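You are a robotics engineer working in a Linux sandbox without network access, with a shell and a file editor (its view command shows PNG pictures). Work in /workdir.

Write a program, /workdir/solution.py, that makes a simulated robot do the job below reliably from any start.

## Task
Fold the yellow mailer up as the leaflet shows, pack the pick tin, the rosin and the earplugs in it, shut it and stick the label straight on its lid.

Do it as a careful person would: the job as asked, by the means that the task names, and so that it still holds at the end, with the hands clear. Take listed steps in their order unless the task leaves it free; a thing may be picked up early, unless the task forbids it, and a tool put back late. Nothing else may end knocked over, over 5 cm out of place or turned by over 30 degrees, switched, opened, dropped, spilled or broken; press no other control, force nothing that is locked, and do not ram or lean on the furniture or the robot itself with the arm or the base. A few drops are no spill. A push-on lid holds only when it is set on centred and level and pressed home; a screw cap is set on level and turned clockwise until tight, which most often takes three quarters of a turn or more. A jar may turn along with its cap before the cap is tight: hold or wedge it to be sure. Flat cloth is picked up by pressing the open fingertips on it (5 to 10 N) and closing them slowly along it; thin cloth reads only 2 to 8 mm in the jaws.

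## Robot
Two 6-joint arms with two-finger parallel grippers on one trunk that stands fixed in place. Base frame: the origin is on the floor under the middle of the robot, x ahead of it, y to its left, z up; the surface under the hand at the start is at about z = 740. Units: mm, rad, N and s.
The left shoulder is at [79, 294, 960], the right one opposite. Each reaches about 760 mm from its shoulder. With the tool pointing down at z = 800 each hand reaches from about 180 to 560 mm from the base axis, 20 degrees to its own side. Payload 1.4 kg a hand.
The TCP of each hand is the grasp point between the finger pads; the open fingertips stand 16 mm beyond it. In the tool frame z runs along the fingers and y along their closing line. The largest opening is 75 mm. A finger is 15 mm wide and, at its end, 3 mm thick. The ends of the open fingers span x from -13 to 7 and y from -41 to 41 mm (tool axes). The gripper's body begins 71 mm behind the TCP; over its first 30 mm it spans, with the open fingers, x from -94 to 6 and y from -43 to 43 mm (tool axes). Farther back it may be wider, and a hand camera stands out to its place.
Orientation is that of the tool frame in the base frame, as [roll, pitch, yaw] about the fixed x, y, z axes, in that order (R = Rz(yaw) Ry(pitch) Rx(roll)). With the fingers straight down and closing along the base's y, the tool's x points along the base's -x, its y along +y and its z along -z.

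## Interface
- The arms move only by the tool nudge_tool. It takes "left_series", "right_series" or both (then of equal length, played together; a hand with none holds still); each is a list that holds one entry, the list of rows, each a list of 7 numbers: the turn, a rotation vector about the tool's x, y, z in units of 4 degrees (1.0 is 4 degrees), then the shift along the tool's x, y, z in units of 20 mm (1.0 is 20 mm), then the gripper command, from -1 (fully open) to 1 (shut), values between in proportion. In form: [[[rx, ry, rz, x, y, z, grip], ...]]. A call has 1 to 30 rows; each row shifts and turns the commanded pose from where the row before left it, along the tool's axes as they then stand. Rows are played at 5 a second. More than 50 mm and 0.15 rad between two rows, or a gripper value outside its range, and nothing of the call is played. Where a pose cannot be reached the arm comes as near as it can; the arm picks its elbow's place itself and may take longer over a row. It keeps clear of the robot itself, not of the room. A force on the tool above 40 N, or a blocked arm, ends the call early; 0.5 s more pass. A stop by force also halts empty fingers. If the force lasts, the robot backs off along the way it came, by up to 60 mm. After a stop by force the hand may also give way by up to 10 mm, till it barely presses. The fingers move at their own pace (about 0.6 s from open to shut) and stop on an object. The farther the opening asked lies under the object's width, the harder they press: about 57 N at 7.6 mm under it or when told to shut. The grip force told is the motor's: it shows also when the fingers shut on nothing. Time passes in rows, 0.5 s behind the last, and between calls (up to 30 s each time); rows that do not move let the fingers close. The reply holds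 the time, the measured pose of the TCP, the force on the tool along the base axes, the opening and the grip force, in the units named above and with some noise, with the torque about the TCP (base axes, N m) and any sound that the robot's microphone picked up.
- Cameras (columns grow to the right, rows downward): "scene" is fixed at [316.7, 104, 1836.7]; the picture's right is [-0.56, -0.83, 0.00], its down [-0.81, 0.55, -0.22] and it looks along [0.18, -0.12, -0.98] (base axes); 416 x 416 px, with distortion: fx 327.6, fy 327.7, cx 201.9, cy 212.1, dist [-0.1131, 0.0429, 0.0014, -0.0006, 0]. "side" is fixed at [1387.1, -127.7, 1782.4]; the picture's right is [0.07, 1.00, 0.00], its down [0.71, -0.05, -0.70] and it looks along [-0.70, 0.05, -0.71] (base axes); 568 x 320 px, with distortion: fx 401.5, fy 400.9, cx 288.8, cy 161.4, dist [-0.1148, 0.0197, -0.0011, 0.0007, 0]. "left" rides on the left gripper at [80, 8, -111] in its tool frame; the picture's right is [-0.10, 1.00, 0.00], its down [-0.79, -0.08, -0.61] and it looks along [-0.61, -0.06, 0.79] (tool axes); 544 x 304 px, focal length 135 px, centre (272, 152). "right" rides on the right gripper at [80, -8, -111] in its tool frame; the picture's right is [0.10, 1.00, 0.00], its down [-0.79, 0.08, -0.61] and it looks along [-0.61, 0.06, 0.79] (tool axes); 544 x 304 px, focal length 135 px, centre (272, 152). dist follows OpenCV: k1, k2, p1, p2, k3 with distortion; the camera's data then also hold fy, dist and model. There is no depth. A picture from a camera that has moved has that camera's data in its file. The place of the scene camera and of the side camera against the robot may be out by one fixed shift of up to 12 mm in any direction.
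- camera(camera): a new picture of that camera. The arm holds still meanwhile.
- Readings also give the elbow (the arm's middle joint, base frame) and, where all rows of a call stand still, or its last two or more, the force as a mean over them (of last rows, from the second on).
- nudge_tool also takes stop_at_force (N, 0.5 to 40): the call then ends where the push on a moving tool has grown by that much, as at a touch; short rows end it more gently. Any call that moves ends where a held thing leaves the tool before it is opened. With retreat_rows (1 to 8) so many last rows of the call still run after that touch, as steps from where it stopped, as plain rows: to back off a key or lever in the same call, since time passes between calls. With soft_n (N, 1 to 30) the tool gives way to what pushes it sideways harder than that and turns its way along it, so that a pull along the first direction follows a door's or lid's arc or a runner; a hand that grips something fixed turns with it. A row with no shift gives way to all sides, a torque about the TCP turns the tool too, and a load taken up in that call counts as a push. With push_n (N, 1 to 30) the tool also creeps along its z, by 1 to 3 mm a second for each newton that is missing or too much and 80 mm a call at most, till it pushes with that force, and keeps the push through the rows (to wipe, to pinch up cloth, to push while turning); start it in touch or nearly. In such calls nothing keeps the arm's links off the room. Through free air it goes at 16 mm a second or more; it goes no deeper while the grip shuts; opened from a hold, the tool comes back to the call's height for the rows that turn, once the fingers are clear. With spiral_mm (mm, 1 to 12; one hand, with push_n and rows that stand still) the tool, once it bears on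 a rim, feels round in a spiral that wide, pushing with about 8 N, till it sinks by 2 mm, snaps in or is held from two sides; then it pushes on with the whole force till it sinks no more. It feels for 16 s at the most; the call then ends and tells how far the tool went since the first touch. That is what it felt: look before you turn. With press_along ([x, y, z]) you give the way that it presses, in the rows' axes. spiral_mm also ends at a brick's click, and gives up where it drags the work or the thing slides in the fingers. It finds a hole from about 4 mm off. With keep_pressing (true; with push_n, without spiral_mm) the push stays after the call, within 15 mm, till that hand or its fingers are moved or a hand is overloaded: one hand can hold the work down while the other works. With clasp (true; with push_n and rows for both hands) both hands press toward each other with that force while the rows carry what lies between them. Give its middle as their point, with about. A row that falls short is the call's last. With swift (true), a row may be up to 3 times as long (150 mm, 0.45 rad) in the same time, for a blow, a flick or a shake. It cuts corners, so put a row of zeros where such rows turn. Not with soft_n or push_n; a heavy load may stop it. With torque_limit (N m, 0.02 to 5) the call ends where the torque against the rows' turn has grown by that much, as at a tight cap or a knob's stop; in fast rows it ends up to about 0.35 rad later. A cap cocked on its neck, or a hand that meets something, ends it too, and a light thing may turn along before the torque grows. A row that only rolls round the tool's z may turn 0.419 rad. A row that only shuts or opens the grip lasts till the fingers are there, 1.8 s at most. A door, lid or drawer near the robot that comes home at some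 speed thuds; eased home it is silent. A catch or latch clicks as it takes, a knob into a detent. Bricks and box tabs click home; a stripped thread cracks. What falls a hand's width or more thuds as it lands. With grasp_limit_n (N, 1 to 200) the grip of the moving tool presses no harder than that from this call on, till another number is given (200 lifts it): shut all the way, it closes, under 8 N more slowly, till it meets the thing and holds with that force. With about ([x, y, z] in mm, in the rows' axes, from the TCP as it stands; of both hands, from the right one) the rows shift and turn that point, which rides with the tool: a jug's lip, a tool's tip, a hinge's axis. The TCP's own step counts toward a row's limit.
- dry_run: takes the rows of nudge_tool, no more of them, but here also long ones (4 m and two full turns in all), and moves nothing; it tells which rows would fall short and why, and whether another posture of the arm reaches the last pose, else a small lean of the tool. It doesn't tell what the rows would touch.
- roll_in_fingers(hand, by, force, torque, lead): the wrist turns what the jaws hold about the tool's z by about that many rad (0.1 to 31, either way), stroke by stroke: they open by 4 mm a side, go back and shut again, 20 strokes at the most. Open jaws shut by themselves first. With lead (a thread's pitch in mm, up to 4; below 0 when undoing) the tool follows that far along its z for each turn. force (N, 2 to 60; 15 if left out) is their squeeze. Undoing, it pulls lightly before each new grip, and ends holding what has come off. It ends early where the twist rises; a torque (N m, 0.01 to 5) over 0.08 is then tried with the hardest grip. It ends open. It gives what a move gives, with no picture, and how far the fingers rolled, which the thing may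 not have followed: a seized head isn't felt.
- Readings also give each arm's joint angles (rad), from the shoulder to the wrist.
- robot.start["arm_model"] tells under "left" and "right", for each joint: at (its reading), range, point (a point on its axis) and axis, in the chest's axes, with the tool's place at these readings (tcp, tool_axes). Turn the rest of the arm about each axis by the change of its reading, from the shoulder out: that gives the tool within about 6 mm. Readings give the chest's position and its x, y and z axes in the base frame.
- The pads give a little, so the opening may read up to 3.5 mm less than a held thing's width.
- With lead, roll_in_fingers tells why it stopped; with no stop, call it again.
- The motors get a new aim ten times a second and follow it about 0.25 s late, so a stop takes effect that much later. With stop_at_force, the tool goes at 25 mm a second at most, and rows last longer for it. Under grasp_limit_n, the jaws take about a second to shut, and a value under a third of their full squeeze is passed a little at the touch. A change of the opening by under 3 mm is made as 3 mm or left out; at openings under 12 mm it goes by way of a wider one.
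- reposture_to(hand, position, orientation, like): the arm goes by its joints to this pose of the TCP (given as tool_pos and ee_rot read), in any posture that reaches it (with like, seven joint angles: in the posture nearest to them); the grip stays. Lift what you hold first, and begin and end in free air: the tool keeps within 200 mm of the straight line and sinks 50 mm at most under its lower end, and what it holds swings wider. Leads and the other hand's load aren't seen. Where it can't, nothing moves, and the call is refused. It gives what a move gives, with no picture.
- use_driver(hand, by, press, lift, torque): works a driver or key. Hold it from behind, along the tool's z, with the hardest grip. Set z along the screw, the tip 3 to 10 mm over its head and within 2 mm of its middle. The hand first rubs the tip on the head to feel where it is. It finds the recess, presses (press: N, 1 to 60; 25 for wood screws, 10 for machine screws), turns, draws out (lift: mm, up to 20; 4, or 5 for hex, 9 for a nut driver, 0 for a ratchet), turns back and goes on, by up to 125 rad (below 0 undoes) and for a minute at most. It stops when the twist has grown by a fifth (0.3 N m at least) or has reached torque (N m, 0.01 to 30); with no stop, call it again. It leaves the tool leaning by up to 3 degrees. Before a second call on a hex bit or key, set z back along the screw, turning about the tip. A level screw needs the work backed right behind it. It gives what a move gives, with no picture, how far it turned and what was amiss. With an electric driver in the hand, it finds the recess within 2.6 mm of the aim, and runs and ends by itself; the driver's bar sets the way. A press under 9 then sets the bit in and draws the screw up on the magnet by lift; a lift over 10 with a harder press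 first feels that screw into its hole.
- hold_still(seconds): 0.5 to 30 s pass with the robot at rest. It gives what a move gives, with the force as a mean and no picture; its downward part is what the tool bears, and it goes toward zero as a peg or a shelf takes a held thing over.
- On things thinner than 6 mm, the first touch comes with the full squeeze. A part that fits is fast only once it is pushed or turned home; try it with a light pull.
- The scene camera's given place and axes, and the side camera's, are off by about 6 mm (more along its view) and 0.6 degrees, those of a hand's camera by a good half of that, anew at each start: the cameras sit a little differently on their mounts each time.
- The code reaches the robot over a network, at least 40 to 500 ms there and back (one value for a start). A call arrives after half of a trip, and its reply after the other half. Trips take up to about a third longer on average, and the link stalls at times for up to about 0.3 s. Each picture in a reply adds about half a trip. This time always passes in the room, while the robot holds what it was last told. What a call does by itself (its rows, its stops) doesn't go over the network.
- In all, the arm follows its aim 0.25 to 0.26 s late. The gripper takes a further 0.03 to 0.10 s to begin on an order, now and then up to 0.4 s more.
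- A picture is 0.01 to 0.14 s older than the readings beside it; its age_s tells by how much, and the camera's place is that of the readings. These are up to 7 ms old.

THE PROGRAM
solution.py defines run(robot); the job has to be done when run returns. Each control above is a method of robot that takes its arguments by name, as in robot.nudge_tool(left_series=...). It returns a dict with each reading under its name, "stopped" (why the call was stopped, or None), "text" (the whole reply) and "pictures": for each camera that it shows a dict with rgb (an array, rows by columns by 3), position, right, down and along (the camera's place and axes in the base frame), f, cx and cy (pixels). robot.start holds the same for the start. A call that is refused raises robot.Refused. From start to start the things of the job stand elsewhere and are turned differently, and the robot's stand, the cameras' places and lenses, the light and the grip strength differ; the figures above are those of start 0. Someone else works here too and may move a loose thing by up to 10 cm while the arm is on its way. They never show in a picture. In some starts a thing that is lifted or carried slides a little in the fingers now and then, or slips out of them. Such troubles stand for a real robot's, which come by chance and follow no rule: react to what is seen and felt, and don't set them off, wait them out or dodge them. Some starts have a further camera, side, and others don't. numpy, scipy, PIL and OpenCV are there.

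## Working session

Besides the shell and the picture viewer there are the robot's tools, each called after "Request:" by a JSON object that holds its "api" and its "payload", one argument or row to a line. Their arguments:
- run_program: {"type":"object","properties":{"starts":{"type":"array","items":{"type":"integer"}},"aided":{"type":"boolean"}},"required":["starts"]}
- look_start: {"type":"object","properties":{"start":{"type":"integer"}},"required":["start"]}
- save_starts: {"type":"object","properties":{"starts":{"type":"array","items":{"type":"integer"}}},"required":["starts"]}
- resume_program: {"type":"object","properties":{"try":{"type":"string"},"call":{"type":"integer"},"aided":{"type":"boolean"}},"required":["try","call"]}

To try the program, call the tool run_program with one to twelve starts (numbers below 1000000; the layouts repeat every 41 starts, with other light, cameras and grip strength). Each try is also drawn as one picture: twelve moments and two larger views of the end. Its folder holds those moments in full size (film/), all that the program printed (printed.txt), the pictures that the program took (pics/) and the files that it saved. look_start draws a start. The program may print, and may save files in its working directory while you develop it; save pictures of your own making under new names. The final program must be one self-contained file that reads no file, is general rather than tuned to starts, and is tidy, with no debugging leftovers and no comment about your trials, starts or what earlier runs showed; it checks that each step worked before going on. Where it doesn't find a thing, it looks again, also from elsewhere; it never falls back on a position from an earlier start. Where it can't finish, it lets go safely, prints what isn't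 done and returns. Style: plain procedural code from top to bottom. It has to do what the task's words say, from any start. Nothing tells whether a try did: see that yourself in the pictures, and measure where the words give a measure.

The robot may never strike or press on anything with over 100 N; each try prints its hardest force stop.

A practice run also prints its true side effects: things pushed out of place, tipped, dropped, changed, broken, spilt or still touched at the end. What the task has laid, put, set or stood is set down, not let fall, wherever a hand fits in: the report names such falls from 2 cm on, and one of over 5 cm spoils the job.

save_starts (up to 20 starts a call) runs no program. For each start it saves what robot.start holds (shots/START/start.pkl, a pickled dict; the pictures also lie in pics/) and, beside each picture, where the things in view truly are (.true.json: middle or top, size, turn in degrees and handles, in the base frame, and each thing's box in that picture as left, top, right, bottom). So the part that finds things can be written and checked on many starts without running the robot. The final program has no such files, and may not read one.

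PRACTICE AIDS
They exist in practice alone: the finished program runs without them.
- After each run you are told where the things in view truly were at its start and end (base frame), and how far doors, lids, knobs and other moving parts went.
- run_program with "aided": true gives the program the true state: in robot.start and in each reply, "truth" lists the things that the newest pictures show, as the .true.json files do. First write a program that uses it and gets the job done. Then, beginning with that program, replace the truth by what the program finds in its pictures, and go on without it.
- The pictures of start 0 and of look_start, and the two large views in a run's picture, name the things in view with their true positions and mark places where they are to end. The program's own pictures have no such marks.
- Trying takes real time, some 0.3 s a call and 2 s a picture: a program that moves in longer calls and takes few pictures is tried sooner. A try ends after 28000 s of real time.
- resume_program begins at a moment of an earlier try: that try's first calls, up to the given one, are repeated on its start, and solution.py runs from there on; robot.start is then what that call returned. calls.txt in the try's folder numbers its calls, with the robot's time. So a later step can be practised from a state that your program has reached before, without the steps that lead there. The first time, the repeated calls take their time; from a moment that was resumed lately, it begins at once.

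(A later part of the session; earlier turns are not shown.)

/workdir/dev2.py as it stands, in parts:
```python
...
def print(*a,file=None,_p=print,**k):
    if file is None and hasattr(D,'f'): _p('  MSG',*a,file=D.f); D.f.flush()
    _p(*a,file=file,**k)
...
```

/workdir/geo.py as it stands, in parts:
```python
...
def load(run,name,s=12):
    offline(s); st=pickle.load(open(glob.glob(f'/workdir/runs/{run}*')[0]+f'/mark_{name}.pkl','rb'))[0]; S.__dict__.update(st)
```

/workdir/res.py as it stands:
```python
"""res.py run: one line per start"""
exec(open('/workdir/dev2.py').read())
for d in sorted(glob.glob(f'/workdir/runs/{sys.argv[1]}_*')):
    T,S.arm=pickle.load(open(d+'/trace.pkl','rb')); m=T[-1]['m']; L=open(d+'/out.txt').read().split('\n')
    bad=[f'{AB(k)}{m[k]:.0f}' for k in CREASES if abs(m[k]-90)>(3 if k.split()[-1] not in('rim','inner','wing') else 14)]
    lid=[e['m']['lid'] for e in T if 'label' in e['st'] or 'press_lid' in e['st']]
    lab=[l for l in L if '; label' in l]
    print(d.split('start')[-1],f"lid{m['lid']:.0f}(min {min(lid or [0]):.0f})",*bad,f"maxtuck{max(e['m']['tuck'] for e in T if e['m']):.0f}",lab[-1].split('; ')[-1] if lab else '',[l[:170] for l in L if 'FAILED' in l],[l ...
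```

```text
truly, parts that move: yellow mailer front wall turns from 90 (shut) to 0 (open) degrees: 0 at the start, -0.2 to 141.6 on the way, 89.4 at the end; yellow mailer right front ear turns from 90 (shut) to 0 (open) degrees: -0 at the start, -23.2 to 149.1 on the way, 89.5 at the end; yellow mailer right outer wall turns from 90 (shut) to 0 (open) degrees: -0 at the start, -0 to 90.4 on the way, 89.7 at the end; yellow mailer right wall top turns from 90 (shut) to 0 (open) degrees: 0 at the start, -2.7 to 80.9 on the way, 80.7 at the end; yellow mailer left front ear turns from 90 (shut) to 0 (open) degrees: -0 at the start, -1.1 to 144.8 on the way, 89.5 at the end; yellow mailer back wall turns from 90 (shut) to 0 (open) degrees: -0 at the start, -0 to 142.2 on the way, 90.9 at the end; yellow mailer right back ear turns from 90 (shut) to 0 (open) degrees: 0 at the start, -1.1 to 143.3 on the way, 89.5 at the end; yellow mailer left outer wall turns from 90 (shut) to 0 (open) degrees: -0 at the start, -0.1 to 90.9 on the way, 89.7 at the end

start 44: the program ran to its end; ended at 1531 s after 763 calls; force stops 1, the hardest at 40 N; side effects: none; picture: runs/094_start44/film.png
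truly, at the start (base frame, mm): yellow mailer middle [464.0, -165.0, 741.0], turned -112.0 degrees; pick tin middle [383.0, 191.0, 748.0], turned -86.0 degrees; yellow mailer inside top [468.0, -167.0, 743.0], turned -112.0 degrees; rosin middle [593.0, 224.0, 748.0], turned 21.0 degrees; earplugs middle [485.0, 150.0, 748.0], turned -80.0 degrees; label middle [455.0, -516.0, 815.0], turned -103.0 degrees; yellow mailer right front ear middle [329.0, -247.0, 741.0], turned to -0.0 degrees (shut 90.0, open 0.0); yellow mailer front wall middle [375.0, -129.0, 741.0], turned to 0.0 degrees (shut 90.0, open 0.0); yellow mailer right outer wall middle [412.0, -296.0, 741.0], turned to -0.0 degrees (shut 90.0, open 0.0); yellow mailer left front ear middle [423.0, -13.0, 741.0], turned to -0.0 degrees (shut 90.0, open 0.0); yellow mailer right wall top middle [397.0, -333.0, 741.0], turned to 0.0 degrees (shut 90.0, open 0.0); yellow mailer right inner wall middle [382.0, -370.0, 741.0], turned to 0.0 degrees (shut 90.0, open 0.0); yellow mailer right back ear middle [505.0, -318.0, 741.0], turned to 0.0 degrees (shut 90.0, open 0.0); yellow mailer back wall middle [553.0, -201.0, 741.0], turned to -0.0 degrees (shut 90.0, open 0.0); yellow mailer left wall top middle [532.0, 3.0, 741.0], turned to 0.0 degrees (shut 90.0, open 0.0); yellow mailer left outer wall middle [517.0, -35.0, 741.0], turned to -0.0 degrees (shut 90.0, open 0.0)
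truly, at the end (base frame, mm): yellow mailer middle [382.0, -31.0, 741.0], turned -68.0 degrees; pick tin middle [401.0, -56.0, 751.0], turned 23.0 degrees; yellow mailer inside top [385.0, -29.0, 743.0], turned -68.0 degrees; rosin middle [378.0, 2.0, 751.0], turned 21.0 degrees; earplugs middle [401.0, -48.0, 768.0], turned 21.0 degrees; label middle [392.0, -51.0, 815.0], turned -69.0 degrees; yellow mailer right wall top middle [419.0, -123.0, 816.0], turned to 88.3 degrees (shut 90.0, open 0.0); yellow mailer left wall top middle [344.0, 62.0, 816.0], turned to 87.4 degrees (shut 90.0, open 0.0); yellow mailer right front ear middle [389.0, -136.0, 777.0], turned to 89.5 degrees (shut 90.0, open 0.0); yellow mailer left back ear middle [374.0, 74.0, 777.0], turned to 89.5 degrees (shut 90.0, open 0.0); yellow mailer right outer wall middle [420.0, -127.0, 779.0], turned to 89.6 degrees (shut 90.0, open 0.0); yellow mailer right lid wing middle [418.0, -116.0, 786.0], turned to 89.2 degrees (shut 90.0, open 0.0); yellow mailer right inner wall middle [418.0, -120.0, 779.0], turned to 91.2 degrees (shut 90.0, open 0.0); yellow mailer left outer wall middle [343.0, 65.0, 779.0], turned to 89.6 degrees (shut 90.0, open 0.0); yellow mailer left lid wing middle [349.0, 56.0, 786.0], turned to 89.5 degrees (shut 90.0, open 0.0); yellow mailer left inner wall middle [345.0, 59.0, 779.0], turned to 92.1 degrees (shut 90.0, open 0.0)
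truly, parts that move: yellow mailer right front ear turns from 90 (shut) to 0 (open) degrees: -0 at the start, -23.2 to 150.9 on the way, 89.5 at the end; yellow mailer front wall turns from 90 (shut) to 0 (open) degrees: 0 at the start, 0 to 141.8 on the way, 89.3 at the end; yellow mailer right outer wall turns from 90 (shut) to 0 (open) degrees: -0 at the start, -0 to 90.4 on the way, 89.6 at the end; yellow mailer left front ear turns from 90 (shut) to 0 (open) degrees: -0 at the start, -1.2 to 145.5 on the way, 89.5 at the end; yellow mailer right wall top turns from 90 (shut) to 0 (open) degrees: 0 at the start, -2.8 to 89.4 on the way, 88.3 at the end; yellow mailer right inner wall turns from 90 (shut) to 0 (open) degrees: 0 at the start, -0.1 to 138.3 on the way, 91.2 at the end; yellow mailer right back ear turns from 90 (shut) to 0 (open) degrees: 0 at the start, -1.1 to 141.9 on the way, 89.5 at the end; yellow mailer back wall turns from 90 (shut) to 0 (open) degrees: -0 at the start, -0 to 141.9 on the way, 91 at the end
moving the mailer: stopped in row 2 (left hand): the force on the tool passed its limit at 40 N (the readings are from after the stop); the commanded pose is now the measured one

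start 45: the program ran to its end; ended at 1417 s after 770 calls; force stops 0; side effects: none; picture: runs/094_start45/film.png
truly, at the start (base frame, mm): yellow mailer middle [441.0, -37.0, 741.0], turned -57.0 degrees; pick tin middle [345.0, 313.0, 748.0], turned -84.0 degrees; yellow mailer inside top [444.0, -35.0, 743.0], turned -57.0 degrees; rosin middle [521.0, 333.0, 748.0], turned -46.0 degrees; earplugs middle [428.0, 282.0, 748.0], turned -91.0 degrees; label middle [386.0, -393.0, 815.0], turned -70.0 degrees; yellow mailer left front ear middle [292.0, 17.0, 741.0], turned to -0.0 degrees (shut 90.0, open 0.0); yellow mailer front wall middle [361.0, -89.0, 741.0], turned to 0.0 degrees (shut 90.0, open 0.0); yellow mailer left inner wall middle [320.0, 148.0, 741.0], turned to 0.0 degrees (shut 90.0, open 0.0); yellow mailer left wall top middle [342.0, 115.0, 741.0], turned to 0.0 degrees (shut 90.0, open 0.0); yellow mailer left outer wall middle [364.0, 81.0, 741.0], turned to -0.0 degrees (shut 90.0, open 0.0); yellow mailer left back ear middle [451.0, 121.0, 741.0], turned to 0.0 degrees (shut 90.0, open 0.0); yellow mailer right front ear middle [431.0, -194.0, 741.0], turned to -0.0 degrees (shut 90.0, open 0.0); yellow mailer left lid wing middle [534.0, 167.0, 741.0], turned to 0.0 degrees (shut 90.0, open 0.0); yellow mailer right outer wall middle [518.0, -154.0, 741.0], turned to -0.0 degrees (shut 90.0, open 0.0); yellow mailer back wall middle [521.0, 16.0, 741.0], turned to -0.0 degrees (shut 90.0, open 0.0)
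truly, at the end (base frame, mm): yellow mailer middle [376.0, -21.0, 741.0], turned -63.0 degrees; pick tin middle [395.0, -44.0, 751.0], turned 29.0 degrees; yellow mailer inside top [379.0, -19.0, 743.0], turned -63.0 degrees; rosin middle [368.0, 13.0, 751.0], turned 26.0 degrees; earplugs middle [392.0, -38.0, 768.0], turned -153.0 degrees; label middle [387.0, -42.0, 815.0], turned -63.0 degrees; yellow mailer left wall top middle [330.0, 68.0, 816.0], turned to 84.0 degrees (shut 90.0, open 0.0); yellow mailer right wall top middle [421.0, -110.0, 816.0], turned to 80.7 degrees (shut 90.0, open 0.0); yellow mailer right front ear middle [392.0, -125.0, 777.0], turned to 89.5 degrees (shut 90.0, open 0.0); yellow mailer left back ear middle [358.0, 82.0, 777.0], turned to 89.5 degrees (shut 90.0, open 0.0); yellow mailer left outer wall middle [329.0, 71.0, 779.0], turned to 89.7 degrees (shut 90.0, open 0.0); yellow mailer left lid wing middle [335.0, 62.0, 786.0], turned to 89.2 degrees (shut 90.0, open 0.0); yellow mailer right outer wall middle [423.0, -113.0, 779.0], turned to 89.7 degrees (shut 90.0, open 0.0); yellow mailer left inner wall middle [332.0, 65.0, 780.0], turned to 95.5 degrees (shut 90.0, open 0.0); yellow mailer right lid wing middle [419.0, -103.0, 786.0], turned to 89.2 degrees (shut 90.0, open 0.0); yellow mailer right inner wall middle [420.0, -107.0, 780.0], turned to 98.7 degrees (shut 90.0, open 0.0)
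truly, parts that move: yellow mailer left front ear turns from 90 (shut) to 0 (open) degrees: -0 at the start, -1.2 to 146.5 on the way, 89.5 at the end; yellow mailer front wall turns from 90 (shut) to 0 (open) degrees: 0 at the start, 0 to 141.2 on the way, 89.4 at the end; yellow mailer left inner wall turns from 90 (shut) to 0 (open) degrees: 0 at the start, 0 to 130.3 on the way, 95.5 at the end; yellow mailer left wall top turns from 90 (shut) to 0 (open) degrees: 0 at the start, -2.6 to 84.3 on the way, 84 at the end; yellow mailer left outer wall turns from 90 (shut) to 0 (open) degrees: -0 at the start, -0.1 to 91.1 on the way, 89.7 at the end; yellow mailer left back ear turns from 90 (shut) to 0 (open) degrees: 0 at the start, -14.3 to 139.2 on the way, 89.5 at the end; yellow mailer right front ear turns from 90 (shut) to 0 (open) degrees: -0 at the start, -23.7 to 148.3 on the way, 89.5 at the end; yellow mailer left lid wing turns from 90 (shut) to 0 (open) degrees: 0 at the start, -36.9 to 149.4 on the way, 89.2 at the end

start 47: the program ran to its end; ended at 1737 s after 796 calls; force stops 0; side effects: none; picture: runs/094_start47/film.png
truly, at the start (base frame, mm): yellow mailer middle [343.0, -87.0, 741.0], turned -55.0 degrees; pick tin middle [266.0, 276.0, 748.0], turned -85.0 degrees; yellow mailer inside top [346.0, -85.0, 743.0], turned -55.0 degrees; rosin middle [497.0, 275.0, 748.0], turned 150.0 degrees; earplugs middle [374.0, 256.0, 748.0], turned -91.0 degrees; label middle [332.0, -441.0, 815.0], turned -117.0 degrees; yellow mailer left back ear middle [349.0, 71.0, 741.0], turned to 0.0 degrees (shut 90.0, open 0.0); yellow mailer right outer wall middle [423.0, -203.0, 741.0], turned to -0.0 degrees (shut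 90.0, open 0.0); yellow mailer right front ear middle [337.0, -245.0, 741.0], turned to -0.0 degrees (shut 90.0, open 0.0); yellow mailer left wall top middle [240.0, 61.0, 741.0], turned to 0.0 degrees (shut 90.0, open 0.0); yellow mailer left inner wall middle [217.0, 94.0, 741.0], turned to 0.0 degrees (shut 90.0, open 0.0); yellow mailer left outer wall middle [263.0, 28.0, 741.0], turned to -0.0 degrees (shut 90.0, open 0.0); yellow mailer front wall middle [264.0, -142.0, 741.0], turned to 0.0 degrees (shut 90.0, open 0.0); yellow mailer right wall top middle [446.0, -236.0, 741.0], turned to 0.0 degrees (shut 90.0, open 0.0); yellow mailer left lid wing middle [431.0, 120.0, 741.0], turned to 0.0 degrees (shut 90.0, open 0.0); yellow mailer right back ear middle [493.0, -137.0, 741.0], turned to 0.0 degrees (shut 90.0, open 0.0)
truly, at the end (base frame, mm): yellow mailer middle [378.0, -13.0, 741.0], turned -66.0 degrees; pick tin middle [397.0, -35.0, 751.0], turned 24.0 degrees; yellow mailer inside top [382.0, -11.0, 743.0], turned -66.0 degrees; rosin middle [371.0, 23.0, 751.0], turned -156.0 degrees; earplugs middle [401.0, -27.0, 768.0], turned -157.0 degrees; label middle [390.0, -33.0, 815.0], turned -66.0 degrees; yellow mailer left wall top middle [337.0, 79.0, 816.0], turned to 88.0 degrees (shut 90.0, open 0.0); yellow mailer right wall top middle [419.0, -104.0, 816.0], turned to 79.7 degrees (shut 90.0, open 0.0); yellow mailer right front ear middle [389.0, -117.0, 777.0], turned to 89.5 degrees (shut 90.0, open 0.0); yellow mailer left back ear middle [367.0, 92.0, 777.0], turned to 89.5 degrees (shut 90.0, open 0.0); yellow mailer right outer wall middle [420.0, -107.0, 779.0], turned to 89.7 degrees (shut 90.0, open 0.0); yellow mailer left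 outer wall middle [336.0, 82.0, 779.0], turned to 89.6 degrees (shut 90.0, open 0.0); yellow mailer left lid wing middle [343.0, 72.0, 786.0], turned to 90.0 degrees (shut 90.0, open 0.0); yellow mailer right inner wall middle [417.0, -101.0, 780.0], turned to 99.7 degrees (shut 90.0, open 0.0); yellow mailer right lid wing middle [417.0, -94.0, 786.0], turned to 93.2 degrees (shut 90.0, open 0.0); yellow mailer left inner wall middle [339.0, 76.0, 779.0], turned to 91.5 degrees (shut 90.0, open 0.0)
truly, parts that move: yellow mailer left back ear turns from 90 (shut) to 0 (open) degrees: 0 at the start, -14.3 to 143.1 on the way, 89.5 at the end; yellow mailer right outer wall turns from 90 (shut) to 0 (open) degrees: -0 at the start, -0.7 to 90.4 on the way, 89.7 at the end; yellow mailer right front ear turns from 90 (shut) to 0 (open) degrees: -0 at the start, -24.5 to 149.3 on the way, 89.5 at the end; yellow mailer left wall top turns from 90 (shut) to 0 (open) degrees: 0 at the start, -2.6 to 89.4 on the way, 88 at the end; yellow mailer left inner wall turns from 90 (shut) to 0 (open) degrees: 0 at the start, 0 to 132.4 on the way, 91.5 at the end; yellow mailer left outer wall turns from 90 (shut) to 0 (open) degrees: -0 at the start, -0.1 to 91.3 on the way, 89.6 at the end; yellow mailer front wall turns from 90 (shut) to 0 (open) degrees: 0 at the start, 0 to 142.5 on the way, 89.4 at the end; yellow mailer right wall top turns from 90 (shut) to 0 (open) degrees: 0 at the start, -2.7 to 80.3 on the way, 79.7 at the end

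start 49: the program ran to its end; ended at 1590 s after 830 calls; force stops 0; side effects: none; picture: runs/094_start49/film.png
truly, at the start (base frame, mm): yellow mailer middle [459.0, -125.0, 741.0], turned -115.0 degrees; pick tin middle [366.0, 216.0, 748.0], turned -76.0 degrees; yellow mailer inside top [463.0, -127.0, 743.0], turned -115.0 degrees; rosin middle [574.0, 251.0, 748.0], turned 81.0 degrees; earplugs middle [483.0, 216.0, 748.0], turned -92.0 degrees; label middle [480.0, -531.0, 815.0], turned -72.0 degrees; yellow mailer right inner wall middle [365.0, -324.0, 741.0], turned to 0.0 degrees (shut 90.0, open 0.0); yellow mailer right wall top middle [382.0, -288.0, 741.0], turned to 0.0 degrees (shut 90.0, open 0.0); label feeder middle [516.0, -519.0, 777.0], turned -72.0 degrees; yellow mailer right outer wall middle [399.0, -252.0, 741.0], turned to -0.0 degrees (shut 90.0, open 0.0); yellow mailer right front ear middle [320.0, -199.0, 741.0], turned to -0.0 degrees (shut 90.0, open 0.0); yellow mailer right back ear middle [491.0, -280.0, 741.0], turned to 0.0 degrees (shut 90.0, open 0.0)
truly, at the end (base frame, mm): yellow mailer middle [378.0, -24.0, 741.0], turned -65.0 degrees; pick tin middle [396.0, -43.0, 751.0], turned 24.0 degrees; yellow mailer inside top [381.0, -23.0, 743.0], turned -65.0 degrees; rosin middle [375.0, 16.0, 751.0], turned 24.0 degrees; earplugs middle [395.0, -33.0, 768.0], turned -155.0 degrees; label middle [383.0, -44.0, 815.0], turned -65.0 degrees; yellow mailer right wall top middle [421.0, -115.0, 816.0], turned to 84.1 degrees (shut 90.0, open 0.0); yellow mailer left wall top middle [335.0, 66.0, 816.0], turned to 86.3 degrees (shut 90.0, open 0.0); yellow mailer left back ear middle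 [364.0, 80.0, 777.0], turned to 89.5 degrees (shut 90.0, open 0.0); yellow mailer right outer wall middle [422.0, -118.0, 779.0], turned to 89.7 degrees (shut 90.0, open 0.0); yellow mailer left outer wall middle [334.0, 69.0, 779.0], turned to 89.6 degrees (shut 90.0, open 0.0); yellow mailer right inner wall middle [419.0, -111.0, 780.0], turned to 95.3 degrees (shut 90.0, open 0.0); yellow mailer left lid wing middle [340.0, 60.0, 786.0], turned to 89.2 degrees (shut 90.0, open 0.0); yellow mailer right lid wing middle [418.0, -105.0, 786.0], turned to 93.5 degrees (shut 90.0, open 0.0); yellow mailer left inner wall middle [337.0, 63.0, 779.0], turned to 93.2 degrees (shut 90.0, open 0.0); yellow mailer right back ear middle [449.0, -101.0, 777.0], turned to 89.5 degrees (shut 90.0, open 0.0)
truly, parts that move: yellow mailer right inner wall turns from 90 (shut) to 0 (open) degrees: 0 at the start, 0 to 139.7 on the way, 95.3 at the end; yellow mailer right wall top turns from 90 (shut) to 0 (open) degrees: 0 at the start, -2.7 to 85.2 on the way, 84.1 at the end; yellow mailer right outer wall turns from 90 (shut) to 0 (open) degrees: -0 at the start, -0 to 90.4 on the way, 89.7 at the end; yellow mailer right front ear turns from 90 (shut) to 0 (open) degrees: -0 at the start, -23.6 to 149.5 on the way, 89.5 at the end; yellow mailer right back ear turns from 90 (shut) to 0 (open) degrees: 0 at the start, -1.1 to 149.5 on the way, 89.5 at the end; yellow mailer front wall turns from 90 (shut) to 0 (open) degrees: 0 at the start, 0 to 141.7 on the way, 89.4 at the end; yellow mailer right lid wing turns from 90 (shut) to 0 (open) degrees: 0 at the start, 0 to 157 on the way, 93.5 at the end; yellow mailer back wall turns from 90 (shut) to 0 (open) degrees: -0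 at the start, -0 to 142.4 on the way, 90.9 at the end

start 50: the program ran to its end; ended at 1493 s after 739 calls; force stops 0; side effects: none; picture: runs/094_start50/film.png
truly, at the start (base frame, mm): yellow mailer middle [342.0, -113.0, 741.0], turned -73.0 degrees; pick tin middle [254.0, 283.0, 748.0], turned -121.0 degrees; yellow mailer inside top [346.0, -112.0, 743.0], turned -73.0 degrees; rosin middle [495.0, 343.0, 748.0], turned 67.0 degrees; earplugs middle [362.0, 280.0, 748.0], turned -96.0 degrees; label middle [329.0, -460.0, 815.0], turned -79.0 degrees; yellow mailer front wall middle [250.0, -140.0, 741.0], turned to 0.0 degrees (shut 90.0, open 0.0); yellow mailer left inner wall middle [279.0, 98.0, 741.0], turned to 0.0 degrees (shut 90.0, open 0.0); yellow mailer left wall top middle [290.0, 60.0, 741.0], turned to 0.0 degrees (shut 90.0, open 0.0); yellow mailer right front ear middle [287.0, -261.0, 741.0], turned to -0.0 degrees (shut 90.0, open 0.0); yellow mailer left outer wall middle [302.0, 22.0, 741.0], turned to -0.0 degrees (shut 90.0, open 0.0); yellow mailer right outer wall middle [382.0, -248.0, 741.0], turned to -0.0 degrees (shut 90.0, open 0.0); yellow mailer back wall middle [434.0, -85.0, 741.0], turned to -0.0 degrees (shut 90.0, open 0.0); yellow mailer left front ear middle [215.0, -19.0, 741.0], turned to -0.0 degrees (shut 90.0, open 0.0); yellow mailer left back ear middle [397.0, 35.0, 741.0], turned to 0.0 degrees (shut 90.0, open 0.0); yellow mailer right wall top middle [394.0, -286.0, 741.0], turned to 0.0 degrees (shut 90.0, open 0.0)
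truly, at the end (base frame, mm): yellow mailer middle [376.0, -34.0, 741.0], turned -71.0 degrees; pick tin middle [385.0, -58.0, 751.0], turned -165.0 degrees; yellow mailer inside top [380.0, -32.0, 743.0], turned -71.0 degrees; rosin middle [368.0, 6.0, 751.0], turned 16.0 degrees; earplugs middle [385.0, -49.0, 768.0], turned -165.0 degrees; label middle [385.0, -58.0, 815.0], turned -72.0 degrees; yellow mailer right wall top middle [409.0, -128.0, 816.0], turned to 84.3 degrees (shut 90.0, open 0.0); yellow mailer left wall top middle [343.0, 61.0, 816.0], turned to 88.1 degrees (shut 90.0, open 0.0); yellow mailer right front ear middle [378.0, -139.0, 777.0], turned to 89.5 degrees (shut 90.0, open 0.0); yellow mailer left back ear middle [373.0, 71.0, 777.0], turned to 89.5 degrees (shut 90.0, open 0.0); yellow mailer right outer wall middle [410.0, -131.0, 779.0], turned to 89.7 degrees (shut 90.0, open 0.0); yellow mailer right lid wing middle [408.0, -120.0, 786.0], turned to 89.2 degrees (shut 90.0, open 0.0); yellow mailer right inner wall middle [408.0, -125.0, 780.0], turned to 95.1 degrees (shut 90.0, open 0.0); yellow mailer left outer wall middle [342.0, 64.0, 779.0], turned to 89.6 degrees (shut 90.0, open 0.0); yellow mailer left lid wing middle [348.0, 53.0, 786.0], turned to 92.7 degrees (shut 90.0, open 0.0); yellow mailer left inner wall middle [344.0, 57.0, 779.0], turned to 91.3 degrees (shut 90.0, open 0.0)
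truly, parts that move: yellow mailer front wall turns from 90 (shut) to 0 (open) degrees: 0 at the start, 0 to 143.2 on the way, 89.4 at the end; yellow mailer left inner wall turns from 90 (shut) to 0 (open) degrees: 0 at the start, 0 to 131.7 on the way, 91.3 at the end; yellow mailer left wall top turns from 90 (shut) to 0 (open) degrees: 0 at the start, -2.7 to 89.3 on the way, 88.1 at the end; yellow mailer right front ear turns from 90 (shut) to 0 (open) degrees: -0 at the start, -24.5 to 150.6 on the way, 89.5 at the end; yellow mailer left outer wall turns from 90 (shut) to 0 (open) degrees: -0 at the start, -0 to 91.5 on the way, 89.6 at the end; yellow mailer right outer wall turns from 90 (shut) to 0 (open) degrees: -0 at the start, -1.6 to 90.4 on the way, 89.7 at the end; yellow mailer back wall turns from 90 (shut) to 0 (open) degrees: -0 at the start, -0 to 142.7 on the way, 90.9 at the end; yellow mailer left front ear turns from 90 (shut) to 0 (open) degrees: -0 at the start, -1.2 to 144.5 on the way, 89.5 at the end

start 54: the program ran to its end; ended at 1585 s after 848 calls; force stops 1, the hardest at 40 N; side effects: none; picture: runs/094_start54/film.png
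truly, at the start (base frame, mm): yellow mailer middle [320.0, -131.0, 741.0], turned -53.0 degrees; pick tin middle [266.0, 226.0, 748.0], turned -62.0 degrees; yellow mailer inside top [323.0, -128.0, 743.0], turned -53.0 degrees; rosin middle [485.0, 317.0, 748.0], turned 12.0 degrees; earplugs middle [359.0, 244.0, 748.0], turned -84.0 degrees; label middle [359.0, -462.0, 815.0], turned -92.0 degrees; yellow mailer back wall middle [397.0, -73.0, 741.0], turned to -0.0 degrees (shut 90.0, open 0.0); yellow mailer front wall middle [243.0, -188.0, 741.0], turned to 0.0 degrees (shut 90.0, open 0.0); yellow mailer left outer wall middle [236.0, -18.0, 741.0], turned to -0.0 degrees (shut 90.0, open 0.0); yellow mailer left back ear middle [321.0, 27.0, 741.0], turned to 0.0 degrees (shut 90.0, open 0.0); yellow mailer left front ear middle [169.0, -86.0, 741.0], turned to -0.0 degrees (shut 90.0, open 0.0); yellow mailer right outer wall middle [404.0, -243.0, 741.0], turned to -0.0 degrees (shut 90.0, open 0.0); yellow mailer left wall top middle [212.0, 14.0, 741.0], turned to 0.0 degrees (shut 90.0, open 0.0); yellow mailer right back ear middle [471.0, -176.0, 741.0], turned to 0.0 degrees (shut 90.0, open 0.0); yellow mailer right front ear middle [320.0, -289.0, 741.0], turned to -0.0 degrees (shut 90.0, open 0.0); yellow mailer lid middle [473.0, -17.0, 741.0], turned to -0.0 degrees (shut 90.0, open 0.0)
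truly, at the end (base frame, mm): yellow mailer middle [377.0, -31.0, 741.0], turned -66.0 degrees; pick tin middle [392.0, -59.0, 751.0], turned 23.0 degrees; yellow mailer inside top [381.0, -30.0, 743.0], turned -66.0 degrees; earplugs middle [398.0, -46.0, 768.0], turned 24.0 degrees; label middle [388.0, -48.0, 815.0], turned -68.0 degrees; yellow mailer left wall top middle [337.0, 60.0, 816.0], turned to 86.3 degrees (shut 90.0, open 0.0); yellow mailer right wall top middle [418.0, -123.0, 816.0], turned to 82.0 degrees (shut 90.0, open 0.0); yellow mailer left back ear middle [366.0, 73.0, 777.0], turned to 89.5 degrees (shut 90.0, open 0.0); yellow mailer right front ear middle [388.0, -136.0, 777.0], turned to 89.5 degrees (shut 90.0, open 0.0); yellow mailer left outer wall middle [336.0, 63.0, 779.0], turned to 89.6 degrees (shut 90.0, open 0.0); yellow mailer left lid wing middle [342.0, 53.0, 786.0], turned to 91.2 degrees (shut 90.0, open 0.0); yellow mailer left inner wall middle [339.0, 57.0, 779.0], turned to 93.1 degrees (shut 90.0, open 0.0); yellow mailer right outer wall middle [419.0, -126.0, 779.0], turned to 89.7 degrees (shut 90.0, open 0.0); yellow mailer right inner wall middle [416.0, -120.0, 780.0], turned to 97.4 degrees (shut 90.0, open 0.0); yellow mailer right lid wing middle [416.0, -114.0, 786.0], turned to 92.9 degrees (shut 90.0, open 0.0); yellow mailer left front ear middle [307.0, 47.0, 777.0], turned to 89.5 degrees (shut 90.0, open 0.0)
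truly, parts that move: yellow mailer back wall turns from 90 (shut) to 0 (open) degrees: -0 at the start, -0.1 to 142.3 on the way, 90.9 at the end; yellow mailer front wall turns from 90 (shut) to 0 (open) degrees: 0 at the start, 0 to 142.9 on the way, 89.4 at the end; yellow mailer left outer wall turns from 90 (shut) to 0 (open) degrees: -0 at the start, -0.1 to 92.9 on the way, 89.6 at the end; yellow mailer left back ear turns from 90 (shut) to 0 (open) degrees: 0 at the start, -14.2 to 148.6 on the way, 89.5 at the end; yellow mailer left front ear turns from 90 (shut) to 0 (open) degrees: -0 at the start, -1.2 to 149.4 on the way, 89.5 at the end; yellow mailer right outer wall turns from 90 (shut) to 0 (open) degrees: -0 at the start, -1.7 to 90.4 on the way, 89.7 at the end; yellow mailer left wall top turns from 90 (shut) to 0 (open) degrees: 0 at the start, -2.5 to 89.3 on the way, 86.3 at the end; yellow mailer right back ear turns from 90 (shut) to 0 (open) degrees: 0 at the start, -1.1 to 159.1 on the way, 89.5 at the end

start 56: the program ran to its end; ended at 1586 s after 836 calls; force stops 1, the hardest at 40 N; side effects: none; picture: runs/094_start56/film.png
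truly, at the start (base frame, mm): yellow mailer middle [368.0, 55.0, 741.0], turned -128.0 degrees; pick tin middle [287.0, 335.0, 748.0], turned -101.0 degrees; yellow mailer inside top [372.0, 52.0, 743.0], turned -128.0 degrees; rosin middle [507.0, 436.0, 748.0], turned -21.0 degrees; earplugs middle [379.0, 386.0, 748.0], turned -89.0 degrees; label middle [384.0, -346.0, 815.0], turned -105.0 degrees; label feeder middle [420.0, -356.0, 777.0], turned -105.0 degrees; yellow mailer left front ear middle [372.0, 212.0, 741.0], turned to -0.0 degrees (shut 90.0, open 0.0); yellow mailer left inner wall middle [504.0, 228.0, 741.0], turned to 0.0 degrees (shut 90.0, open 0.0); yellow mailer left wall top middle [480.0, 197.0, 741.0], turned to 0.0 degrees (shut 90.0, open 0.0); yellow mailer left outer wall middle [455.0, 165.0, 741.0], turned to -0.0 degrees (shut 90.0, open 0.0); yellow mailer front wall middle [293.0, 114.0, 741.0], turned to 0.0 degrees (shut 90.0, open 0.0); yellow mailer right lid wing middle [444.0, -157.0, 741.0], turned to 0.0 degrees (shut 90.0, open 0.0); yellow mailer right inner wall middle [233.0, -119.0, 741.0], turned to 0.0 degrees (shut 90.0, open 0.0); yellow mailer right back ear middle [365.0, -103.0, 741.0], turned to 0.0 degrees (shut 90.0, open 0.0); yellow mailer right wall top middle [257.0, -88.0, 741.0], turned to 0.0 degrees (shut 90.0, open 0.0)
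truly, at the end (base frame, mm): yellow mailer middle [382.0, -27.0, 741.0], turned -69.0 degrees; pick tin middle [396.0, -53.0, 751.0], turned -161.0 degrees; yellow mailer inside top [385.0, -26.0, 743.0], turned -69.0 degrees; rosin middle [376.0, 7.0, 751.0], turned 20.0 degrees; earplugs middle [403.0, -41.0, 768.0], turned 20.0 degrees; label middle [392.0, -46.0, 815.0], turned -70.0 degrees; yellow mailer right wall top middle [417.0, -121.0, 816.0], turned to 84.3 degrees (shut 90.0, open 0.0); yellow mailer left wall top middle [346.0, 67.0, 816.0], turned to 86.9 degrees (shut 90.0, open 0.0); yellow mailer right front ear middle [386.0, -132.0, 777.0], turned to 89.5 degrees (shut 90.0, open 0.0); yellow mailer left back ear middle [376.0, 78.0, 777.0], turned to 89.5 degrees (shut 90.0, open 0.0); yellow mailer right outer wall middle [418.0, -124.0, 779.0], turned to 89.7 degrees (shut 90.0, open 0.0); label feeder middle [420.0, -356.0, 777.0], turned -105.0 degrees; yellow mailer left outer wall middle [345.0, 70.0, 779.0], turned to 89.6 degrees (shut 90.0, open 0.0); yellow mailer left lid wing middle [351.0, 60.0, 786.0], turned to 89.2 degrees (shut 90.0, open 0.0); yellow mailer right lid wing middle [416.0, -112.0, 786.0], turned to 91.7 degrees (shut 90.0, open 0.0); yellow mailer right inner wall middle [416.0, -117.0, 780.0], turned to 95.2 degrees (shut 90.0, open 0.0)
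truly, parts that move: yellow mailer left front ear turns from 90 (shut) to 0 (open) degrees: -0 at the start, -1.2 to 147.6 on the way, 89.5 at the end; yellow mailer left inner wall turns from 90 (shut) to 0 (open) degrees: 0 at the start, 0 to 134.2 on the way, 92.5 at the end; yellow mailer left wall top turns from 90 (shut) to 0 (open) degrees: 0 at the start, -2.7 to 89.3 on the way, 86.9 at the end; yellow mailer left outer wall turns from 90 (shut) to 0 (open) degrees: -0 at the start, -0 to 91.1 on the way, 89.6 at the end; yellow mailer front wall turns from 90 (shut) to 0 (open) degrees: 0 at the start, 0 to 140.4 on the way, 89.4 at the end; yellow mailer right lid wing turns from 90 (shut) to 0 (open) degrees: 0 at the start, 0 to 154.1 on the way, 91.7 at the end; yellow mailer right inner wall turns from 90 (shut) to 0 (open) degrees: 0 at the start, 0 to 137.8 on the way, 95.2 at the end; yellow mailer right back ear turns from 90 (shut) to 0 (open) degrees: 0 at the start, -1.1 to 147.4 on the way, 89.5 at the end
moving the mailer: stopped in row 2 (left hand): the force on the tool passed its limit at 40 N (the readings are from after the stop); the commanded pose is now the measured one

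start 57: the program ran to its end; ended at 1517 s after 810 calls; force stops 0; side effects: none; picture: runs/094_start57/film.png
truly, at the start (base frame, mm): yellow mailer middle [380.0, -100.0, 741.0], turned -123.0 degrees; pick tin middle [282.0, 254.0, 748.0], turned -104.0 degrees; yellow mailer inside top [383.0, -102.0, 743.0], turned -123.0 degrees; rosin middle [507.0, 278.0, 748.0], turned 97.0 degrees; earplugs middle [373.0, 177.0, 748.0], turned -109.0 degrees; label middle [385.0, -474.0, 815.0], turned -119.0 degrees; yellow mailer left front ear middle [370.0, 58.0, 741.0], turned to -0.0 degrees (shut 90.0, open 0.0); yellow mailer right front ear middle [232.0, -153.0, 741.0], turned to -0.0 degrees (shut 90.0, open 0.0); yellow mailer front wall middle [300.0, -47.0, 741.0], turned to 0.0 degrees (shut 90.0, open 0.0); yellow mailer right outer wall middle [303.0, -217.0, 741.0], turned to -0.0 degrees (shut 90.0, open 0.0); yellow mailer left outer wall middle [457.0, 18.0, 741.0], turned to -0.0 degrees (shut 90.0, open 0.0); yellow mailer left wall top middle [479.0, 52.0, 741.0], turned to 0.0 degrees (shut 90.0, open 0.0); yellow mailer right wall top middle [281.0, -251.0, 741.0], turned to 0.0 degrees (shut 90.0, open 0.0); yellow mailer left inner wall middle [501.0, 85.0, 741.0], turned to 0.0 degrees (shut 90.0, open 0.0); yellow mailer right inner wall middle [259.0, -284.0, 741.0], turned to 0.0 degrees (shut 90.0, open 0.0); yellow mailer right back ear middle [390.0, -257.0, 741.0], turned to 0.0 degrees (shut 90.0, open 0.0)
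truly, at the end (base frame, mm): yellow mailer middle [384.0, -31.0, 741.0], turned -68.0 degrees; pick tin middle [402.0, -56.0, 751.0], turned 22.0 degrees; yellow mailer inside top [387.0, -29.0, 743.0], turned -68.0 degrees; rosin middle [379.0, 5.0, 751.0], turned -158.0 degrees; earplugs middle [394.0, -52.0, 768.0], turned -159.0 degrees; label middle [395.0, -52.0, 815.0], turned -67.0 degrees; yellow mailer left wall top middle [346.0, 62.0, 816.0], turned to 78.1 degrees (shut 90.0, open 0.0); yellow mailer right wall top middle [422.0, -124.0, 815.0], turned to 93.6 degrees (shut 90.0, open 0.0); yellow mailer left back ear middle [375.0, 74.0, 777.0], turned to 89.6 degrees (shut 90.0, open 0.0); yellow mailer right front ear middle [391.0, -136.0, 777.0], turned to 89.5 degrees (shut 90.0, open 0.0); yellow mailer left outer wall middle [344.0, 65.0, 779.0], turned to 89.7 degrees (shut 90.0, open 0.0); yellow mailer left lid wing middle [351.0, 54.0, 786.0], turned to 92.0 degrees (shut 90.0, open 0.0); yellow mailer left inner wall middle [347.0, 58.0, 780.0], turned to 101.2 degrees (shut 90.0, open 0.0); yellow mailer right outer wall middle [423.0, -127.0, 779.0], turned to 89.7 degrees (shut 90.0, open 0.0); yellow mailer right lid wing middle [420.0, -116.0, 786.0], turned to 89.2 degrees (shut 90.0, open 0.0); yellow mailer right inner wall middle [420.0, -120.0, 779.0], turned to 85.8 degrees (shut 90.0, open 0.0)
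truly, parts that move: yellow mailer left front ear turns from 90 (shut) to 0 (open) degrees: -0 at the start, -1.2 to 147.5 on the way, 89.5 at the end; yellow mailer right front ear turns from 90 (shut) to 0 (open) degrees: -0 at the start, -24.9 to 142.7 on the way, 89.5 at the end; yellow mailer front wall turns from 90 (shut) to 0 (open) degrees: 0 at the start, 0 to 141.1 on the way, 89.4 at the end; yellow mailer right outer wall turns from 90 (shut) to 0 (open) degrees: -0 at the start, -2.4 to 90.4 on the way, 89.7 at the end; yellow mailer left outer wall turns from 90 (shut) to 0 (open) degrees: -0 at the start, -0 to 91.2 on the way, 89.7 at the end; yellow mailer left wall top turns from 90 (shut) to 0 (open) degrees: 0 at the start, -2.4 to 80.3 on the way, 78.1 at the end; yellow mailer right wall top turns from 90 (shut) to 0 (open) degrees: 0 at the start, -2.6 to 94.1 on the way, 93.6 at the end; yellow mailer left inner wall turns from 90 (shut) to 0 (open) degrees: 0 at the start, 0 to 134.4 on the way, 101.2 at the end

start 66: the program ran to its end; ended at 1828 s after 854 calls; force stops 0; side effects: none; picture: runs/094_start66/film.png
truly, at the start (base frame, mm): yellow mailer middle [334.0, 12.0, 741.0], turned -72.0 degrees; pick tin middle [254.0, 331.0, 748.0], turned -79.0 degrees; yellow mailer inside top [337.0, 14.0, 743.0], turned -72.0 degrees; rosin middle [505.0, 393.0, 748.0], turned 156.0 degrees; earplugs middle [370.0, 334.0, 748.0], turned -104.0 degrees; label middle [342.0, -406.0, 815.0], turned -87.0 degrees; yellow mailer front wall middle [243.0, -18.0, 741.0], turned to 0.0 degrees (shut 90.0, open 0.0); yellow mailer right front ear middle [284.0, -138.0, 741.0], turned to -0.0 degrees (shut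 90.0, open 0.0); yellow mailer left inner wall middle [264.0, 222.0, 741.0], turned to 0.0 degrees (shut 90.0, open 0.0); yellow mailer left back ear middle [384.0, 162.0, 741.0], turned to 0.0 degrees (shut 90.0, open 0.0); yellow mailer left wall top middle [277.0, 184.0, 741.0], turned to 0.0 degrees (shut 90.0, open 0.0); yellow mailer right outer wall middle [378.0, -121.0, 741.0], turned to -0.0 degrees (shut 90.0, open 0.0); yellow mailer left outer wall middle [289.0, 146.0, 741.0], turned to -0.0 degrees (shut 90.0, open 0.0); yellow mailer left lid wing middle [476.0, 186.0, 741.0], turned to 0.0 degrees (shut 90.0, open 0.0); yellow mailer right wall top middle [391.0, -159.0, 741.0], turned to 0.0 degrees (shut 90.0, open 0.0); yellow mailer left front ear middle [204.0, 102.0, 741.0], turned to -0.0 degrees (shut 90.0, open 0.0)
truly, at the end (base frame, mm): yellow mailer middle [389.0, -16.0, 741.0], turned -63.0 degrees; pick tin middle [403.0, -45.0, 751.0], turned 26.0 degrees; yellow mailer inside top [393.0, -14.0, 743.0], turned -63.0 degrees; rosin middle [369.0, 20.0, 751.0], turned -153.0 degrees; label middle [407.0, -40.0, 815.0], turned -64.0 degrees; yellow mailer left wall top middle [344.0, 74.0, 816.0], turned to 85.2 degrees (shut 90.0, open 0.0); yellow mailer right wall top middle [434.0, -105.0, 816.0], turned to 84.9 degrees (shut 90.0, open 0.0); yellow mailer left back ear middle [373.0, 88.0, 777.0], turned to 89.5 degrees (shut 90.0, open 0.0); yellow mailer right front ear middle [405.0, -120.0, 777.0], turned to 89.5 degrees (shut 90.0, open 0.0); yellow mailer left outer wall middle [343.0, 77.0, 779.0], turned to 89.7 degrees (shut 90.0, open 0.0); yellow mailer left lid wing middle [350.0, 67.0, 786.0], turned to 91.3 degrees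 (shut 90.0, open 0.0); yellow mailer right outer wall middle [436.0, -108.0, 779.0], turned to 89.7 degrees (shut 90.0, open 0.0); yellow mailer left inner wall middle [346.0, 70.0, 780.0], turned to 94.3 degrees (shut 90.0, open 0.0); yellow mailer right lid wing middle [432.0, -97.0, 786.0], turned to 91.5 degrees (shut 90.0, open 0.0); yellow mailer right inner wall middle [432.0, -102.0, 780.0], turned to 94.5 degrees (shut 90.0, open 0.0); yellow mailer left front ear middle [315.0, 59.0, 777.0], turned to 89.5 degrees (shut 90.0, open 0.0)
truly, parts that move: yellow mailer front wall turns from 90 (shut) to 0 (open) degrees: 0 at the start, 0 to 140.4 on the way, 89.4 at the end; yellow mailer right front ear turns from 90 (shut) to 0 (open) degrees: -0 at the start, -23.7 to 142.7 on the way, 89.5 at the end; yellow mailer left inner wall turns from 90 (shut) to 0 (open) degrees: 0 at the start, 0 to 128.1 on the way, 94.3 at the end; yellow mailer left back ear turns from 90 (shut) to 0 (open) degrees: 0 at the start, -15.9 to 146 on the way, 89.5 at the end; yellow mailer left wall top turns from 90 (shut) to 0 (open) degrees: 0 at the start, -2.8 to 88.5 on the way, 85.2 at the end; yellow mailer right outer wall turns from 90 (shut) to 0 (open) degrees: -0 at the start, -0.1 to 90.4 on the way, 89.7 at the end; yellow mailer left outer wall turns from 90 (shut) to 0 (open) degrees: -0 at the start, -0 to 91.7 on the way, 89.7 at the end; yellow mailer left lid wing turns from 90 (shut) to 0 (open) degrees: 0 at the start, -32.4 to 153.6 on the way, 91.3 at the end
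shutting the lid: the lid does not go down
```

```bash
cd /workdir; python res.py 094; for s in 39 41 44 54 56 66 47; do echo "--- $s"; grep -E "^  !|MSG|FAILED" runs/094_start$s/out.txt | grep -v "click" | cut -c1-220; done
```

```text
39 lid91(min -0) maxtuck130 label [2.0, -21.0, 75.0] yaw -1.0 tilt 2 [] ['packing the rosin: the rosin is not in the fingers']
41 lid91(min -0) maxtuck126 label [3.0, -20.0, 75.0] yaw 0.0 tilt 2 [] []
42 lid91(min -0) maxtuck120 label [3.0, -22.0, 75.0] yaw 0.0 tilt 2 [] []
44 lid91(min -0) maxtuck127 label [2.0, -22.0, 75.0] yaw -1.0 tilt 2 [] ['moving the mailer: stopped in row 2 (left hand): the force on th']
45 lid91(min -0) maxtuck128 label [0.0, -24.0, 75.0] yaw 0.0 tilt 2 [] []
47 lid92(min -0) maxtuck122 label [3.0, -23.0, 75.0] yaw 0.0 tilt 2 [] []
49 lid91(min -0) maxtuck132 label [-4.0, -20.0, 75.0] yaw 0.0 tilt 2 [] []
50 lid91(min -0) maxtuck124 label [1.0, -26.0, 75.0] yaw -1.0 tilt 2 [] []
54 lid91(min -0) maxtuck130 label [3.0, -20.0, 75.0] yaw -2.0 tilt 2 [] []
56 lid91(min -0) maxtuck126 label [3.0, -21.0, 75.0] yaw -1.0 tilt 2 [] ['moving the mailer: stopped in row 2 (left hand): the force on th']
57 lid91(min -0) maxtuck129 label [2.0, -24.0, 75.0] yaw 1.0 tilt 2 [] []
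66 lid91(min -0) maxtuck135 label [5.0, -30.0, 75.0] yaw -1.0 tilt 2 [] ['shutting the lid: the lid does not go down']
--- 39
  ! 578 attempt:81>fold_side:429>latch:406 stopped in row 7 (left hand): the force on the tool passed its limit at 40 N (the readings []
  MSG packing the rosin: the rosin is not in the fingers
  ! 832 attempt:81>stick_label:70>peel_label:22>travel:127>go:119  ["right hand out of reach, approached as far as the arm can: row 23 (row 23: the arm would meet the robot's body; short by 5.0 mm and 0.07 rad)"]
--- 41
  ! 470 attempt:81>fold_side:429>latch:407 stopped in row 8 (right hand): the force on the tool passed its limit at 40 N (the reading []
  ! 472 attempt:81>fold_side:429>latch:406 stopped in row 5 (left hand): the force on the tool passed its limit at 40 N (the readings []
--- 44
  ! 142 attempt:81>raise_wall:267>put_at:182>attempt:81><lambda>:182>shift_mailer:172>slide:118>together:34 stopped in row 2 (left hand): the force on the tool passed its limit at 40 N (the readings []
  MSG moving the mailer: stopped in row 2 (left hand): the force on the tool passed its limit at 40 N (the readings are from after the stop); the commanded pose is now the measured one
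--- 54
  ! 517 attempt:81>fold_side:429>latch:406 stopped in row 4 (right hand): the force on the tool passed its limit at 40 N (the reading []
--- 56
  ! 123 attempt:81>raise_wall:267>put_at:182>attempt:81><lambda>:182>shift_mailer:172>slide:118>together:34 stopped in row 2 (left hand): the force on the tool passed its limit at 40 N (the readings []
  MSG moving the mailer: stopped in row 2 (left hand): the force on the tool passed its limit at 40 N (the readings are from after the stop); the commanded pose is now the measured one
--- 66
  MSG shutting the lid: the lid does not go down
--- 47
```

```bash
cd /workdir && tail -22 runs/094_start66/out.txt | cut -c1-260; echo; tail -14 runs/094_start50/out.txt | cut -c1-260; python - <<'E'
import json
t=json.load(open('shots/0/pics/'+[f for f in __import__('os').listdir('shots/0/pics') if f.endswith('scene.true.json')][0]))
t=t if isinstance(t,list) else t.get('things',t)
for x in t:
    if 'label' in x['name'] or 'leaf' in x['name'] or x['name'].endswith(' lid'): print(x)
E
```

```text
   rosin [4.0, 36.0, 11.0] yaw 0.0 tilt 0; earplugs [9.0, -23.0, 28.0] yaw -2.0 tilt 0; pick tin [9.0, -31.0, 11.0] yaw -1.0 tilt 0; label [-62.0, -426.0, 75.0] yaw 1.0 tilt 0
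== 638 t1386 r1656 stage shut_box
== 638 t1386 r1656 folding the left wing
   T (383,11,-0.2) front89 back89 LFE90 LBE90 LW92 LO90 LR86 LI94 RFE90 RBE90 RO90 RR85 RI94  | 0.9 x+5
== 659 t1441 r1747 folding the right wing
   T (383,10,-0.2) front89 back90 LFE90 LBE90 LW92 LO90 LR86 LI94 RFE90 RBE90 RW92 RO90 RR85 RI94  | 0.8 x+6
== 678 t1495 r1836 shutting the lid
  MSG shutting the lid: the lid does not go down
   T (385,11,-2.2) front90 back91 lid20 tuck65 LFE90 LBE90 LW91 LO90 LR85 LI94 RFE90 RBE90 RW88 RO90 RR85 RI94  | 0.7 x+7 lid+9 tuck-10
== 726 t1587 r1995 shutting the lid
   T (385,11,-2.2) front90 back91 lid20 tuck65 LFE90 LBE90 LW91 LO90 LR85 LI94 RFE90 RBE90 RW88 RO90 RR85 RI94  | 0.8 x+6
   T (480,-7,-0.2) front89 back91 lid91 tuck88 LFE90 LBE90 LW91 LO90 LR85 LI94 RFE90 RBE90 RW92 RO90 RR85 RI94  | 0.9 x+8 lid-7 tuck+8
   rosin [-2.0, 41.0, 11.0] yaw -1.0 tilt 0; earplugs [1.0, -21.0, 28.0] yaw -1.0 tilt 0; pick tin [-2.0, -30.0, 11.0] yaw -1.0 tilt 0; label [-159.0, -409.0, 75.0] yaw 1.0 tilt 0
== 779 t1688 r2154 stage label_box
== 779 t1688 r2154 sticking the label on
   T (382,-27,24.8) front89 back91 lid91 tuck88 LFE90 LBE90 LW91 LO90 LR85 LI94 RFE90 RBE90 RW92 RO90 RR85 RI94  | 0.9 x+6 y-3 tuck+8
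   saw label [316.0, -425.0] yaw 0 err [-3.4, -10.2] -0.4
   T (381,-27,24.8) front89 back91 lid91 tuck88 LFE90 LBE90 LW91 LO90 LR85 LI94 RFE90 RBE90 RW92 RO90 RR85 RI94  | 0.8 x+7 y-3 tuck+8
== 834 t1796 r2306 rubbing the label down
   T (381,-27,24.8) front89 back91 lid91 tuck89 LFE90 LBE90 LW91 LO90 LR85 LI94 RFE90 RBE90 RW92 RO90 RR85 RI94  | 0.8 x+6 tuck+7
   rosin [-1.0, 41.0, 11.0] yaw 0.0 tilt 0; earplugs [90.0, -43.0, 28.0] yaw -26.0 tilt 0; pick tin [-1.0, -32.0, 11.0] yaw -1.0 tilt 0; label [5.0, -30.0, 75.0] yaw -1.0 tilt 2
end call 854 t 1826 real 2344 cpu 59

== 601 t1233 r1486 folding the right wing
   T (400,-2,-0.2) front89 back90 LFE90 LBE90 LW93 LO90 LR88 LI91 RFE90 RBE90 RW89 RO90 RR84 RI95  | 0.9 
== 623 t1287 r1571 shutting the lid
   T (419,-13,4.8) front89 back91 lid91 tuck88 LFE90 LBE90 LW93 LO90 LR88 LI91 RFE90 RBE90 RW89 RO90 RR84 RI95  | 0.8 x+3 y+3 tuck+8
   rosin [6.0, 40.0, 11.0] yaw -3.0 tilt 0; earplugs [3.0, -17.0, 28.0] yaw -4.0 tilt 0; pick tin [-1.0, -25.0, 11.0] yaw -4.0 tilt 0; label [-112.0, -432.0, 75.0] yaw 7.0 tilt 0
== 665 t1368 r1720 stage label_box
== 665 t1368 r1720 sticking the label on
   T (384,-27,20.8) front89 back91 lid91 tuck88 LFE90 LBE90 LW93 LO90 LR88 LI91 RFE90 RBE90 RW89 RO90 RR84 RI95  | 0.8 x+3 tuck+8
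   saw label [339.0, -456.0] yaw 13 err [-4.3, -2.5] 0.9
   T (384,-27,19.8) front89 back91 lid91 tuck88 LFE90 LBE90 LW93 LO90 LR88 LI91 RFE90 RBE90 RW89 RO90 RR84 RI95  | 0.9 y+4 tuck+8
== 719 t1465 r1873 rubbing the label down
   T (384,-27,19.8) front89 back91 lid91 tuck88 LFE90 LBE90 LW93 LO90 LR88 LI91 RFE90 RBE90 RW89 RO90 RR84 RI95  | 0.9 y+4 tuck+8
   rosin [5.0, 40.0, 11.0] yaw -3.0 tilt 0; earplugs [4.0, -17.0, 28.0] yaw -4.0 tilt 0; pick tin [1.0, -26.0, 11.0] yaw -4.0 tilt 0; label [1.0, -26.0, 75.0] yaw -1.0 tilt 2
end call 739 t 1492 real 1911 cpu 47
{'name': 'label', 'centre': [408.0, -421.0, 815.0], 'size': [64.0, 90.0, 0.0], 'yaw': -97.0, 'tilt': 0, 'foot_top_z': [814.0, 816.0], 'box': [302, 151, 333, 182]}
```

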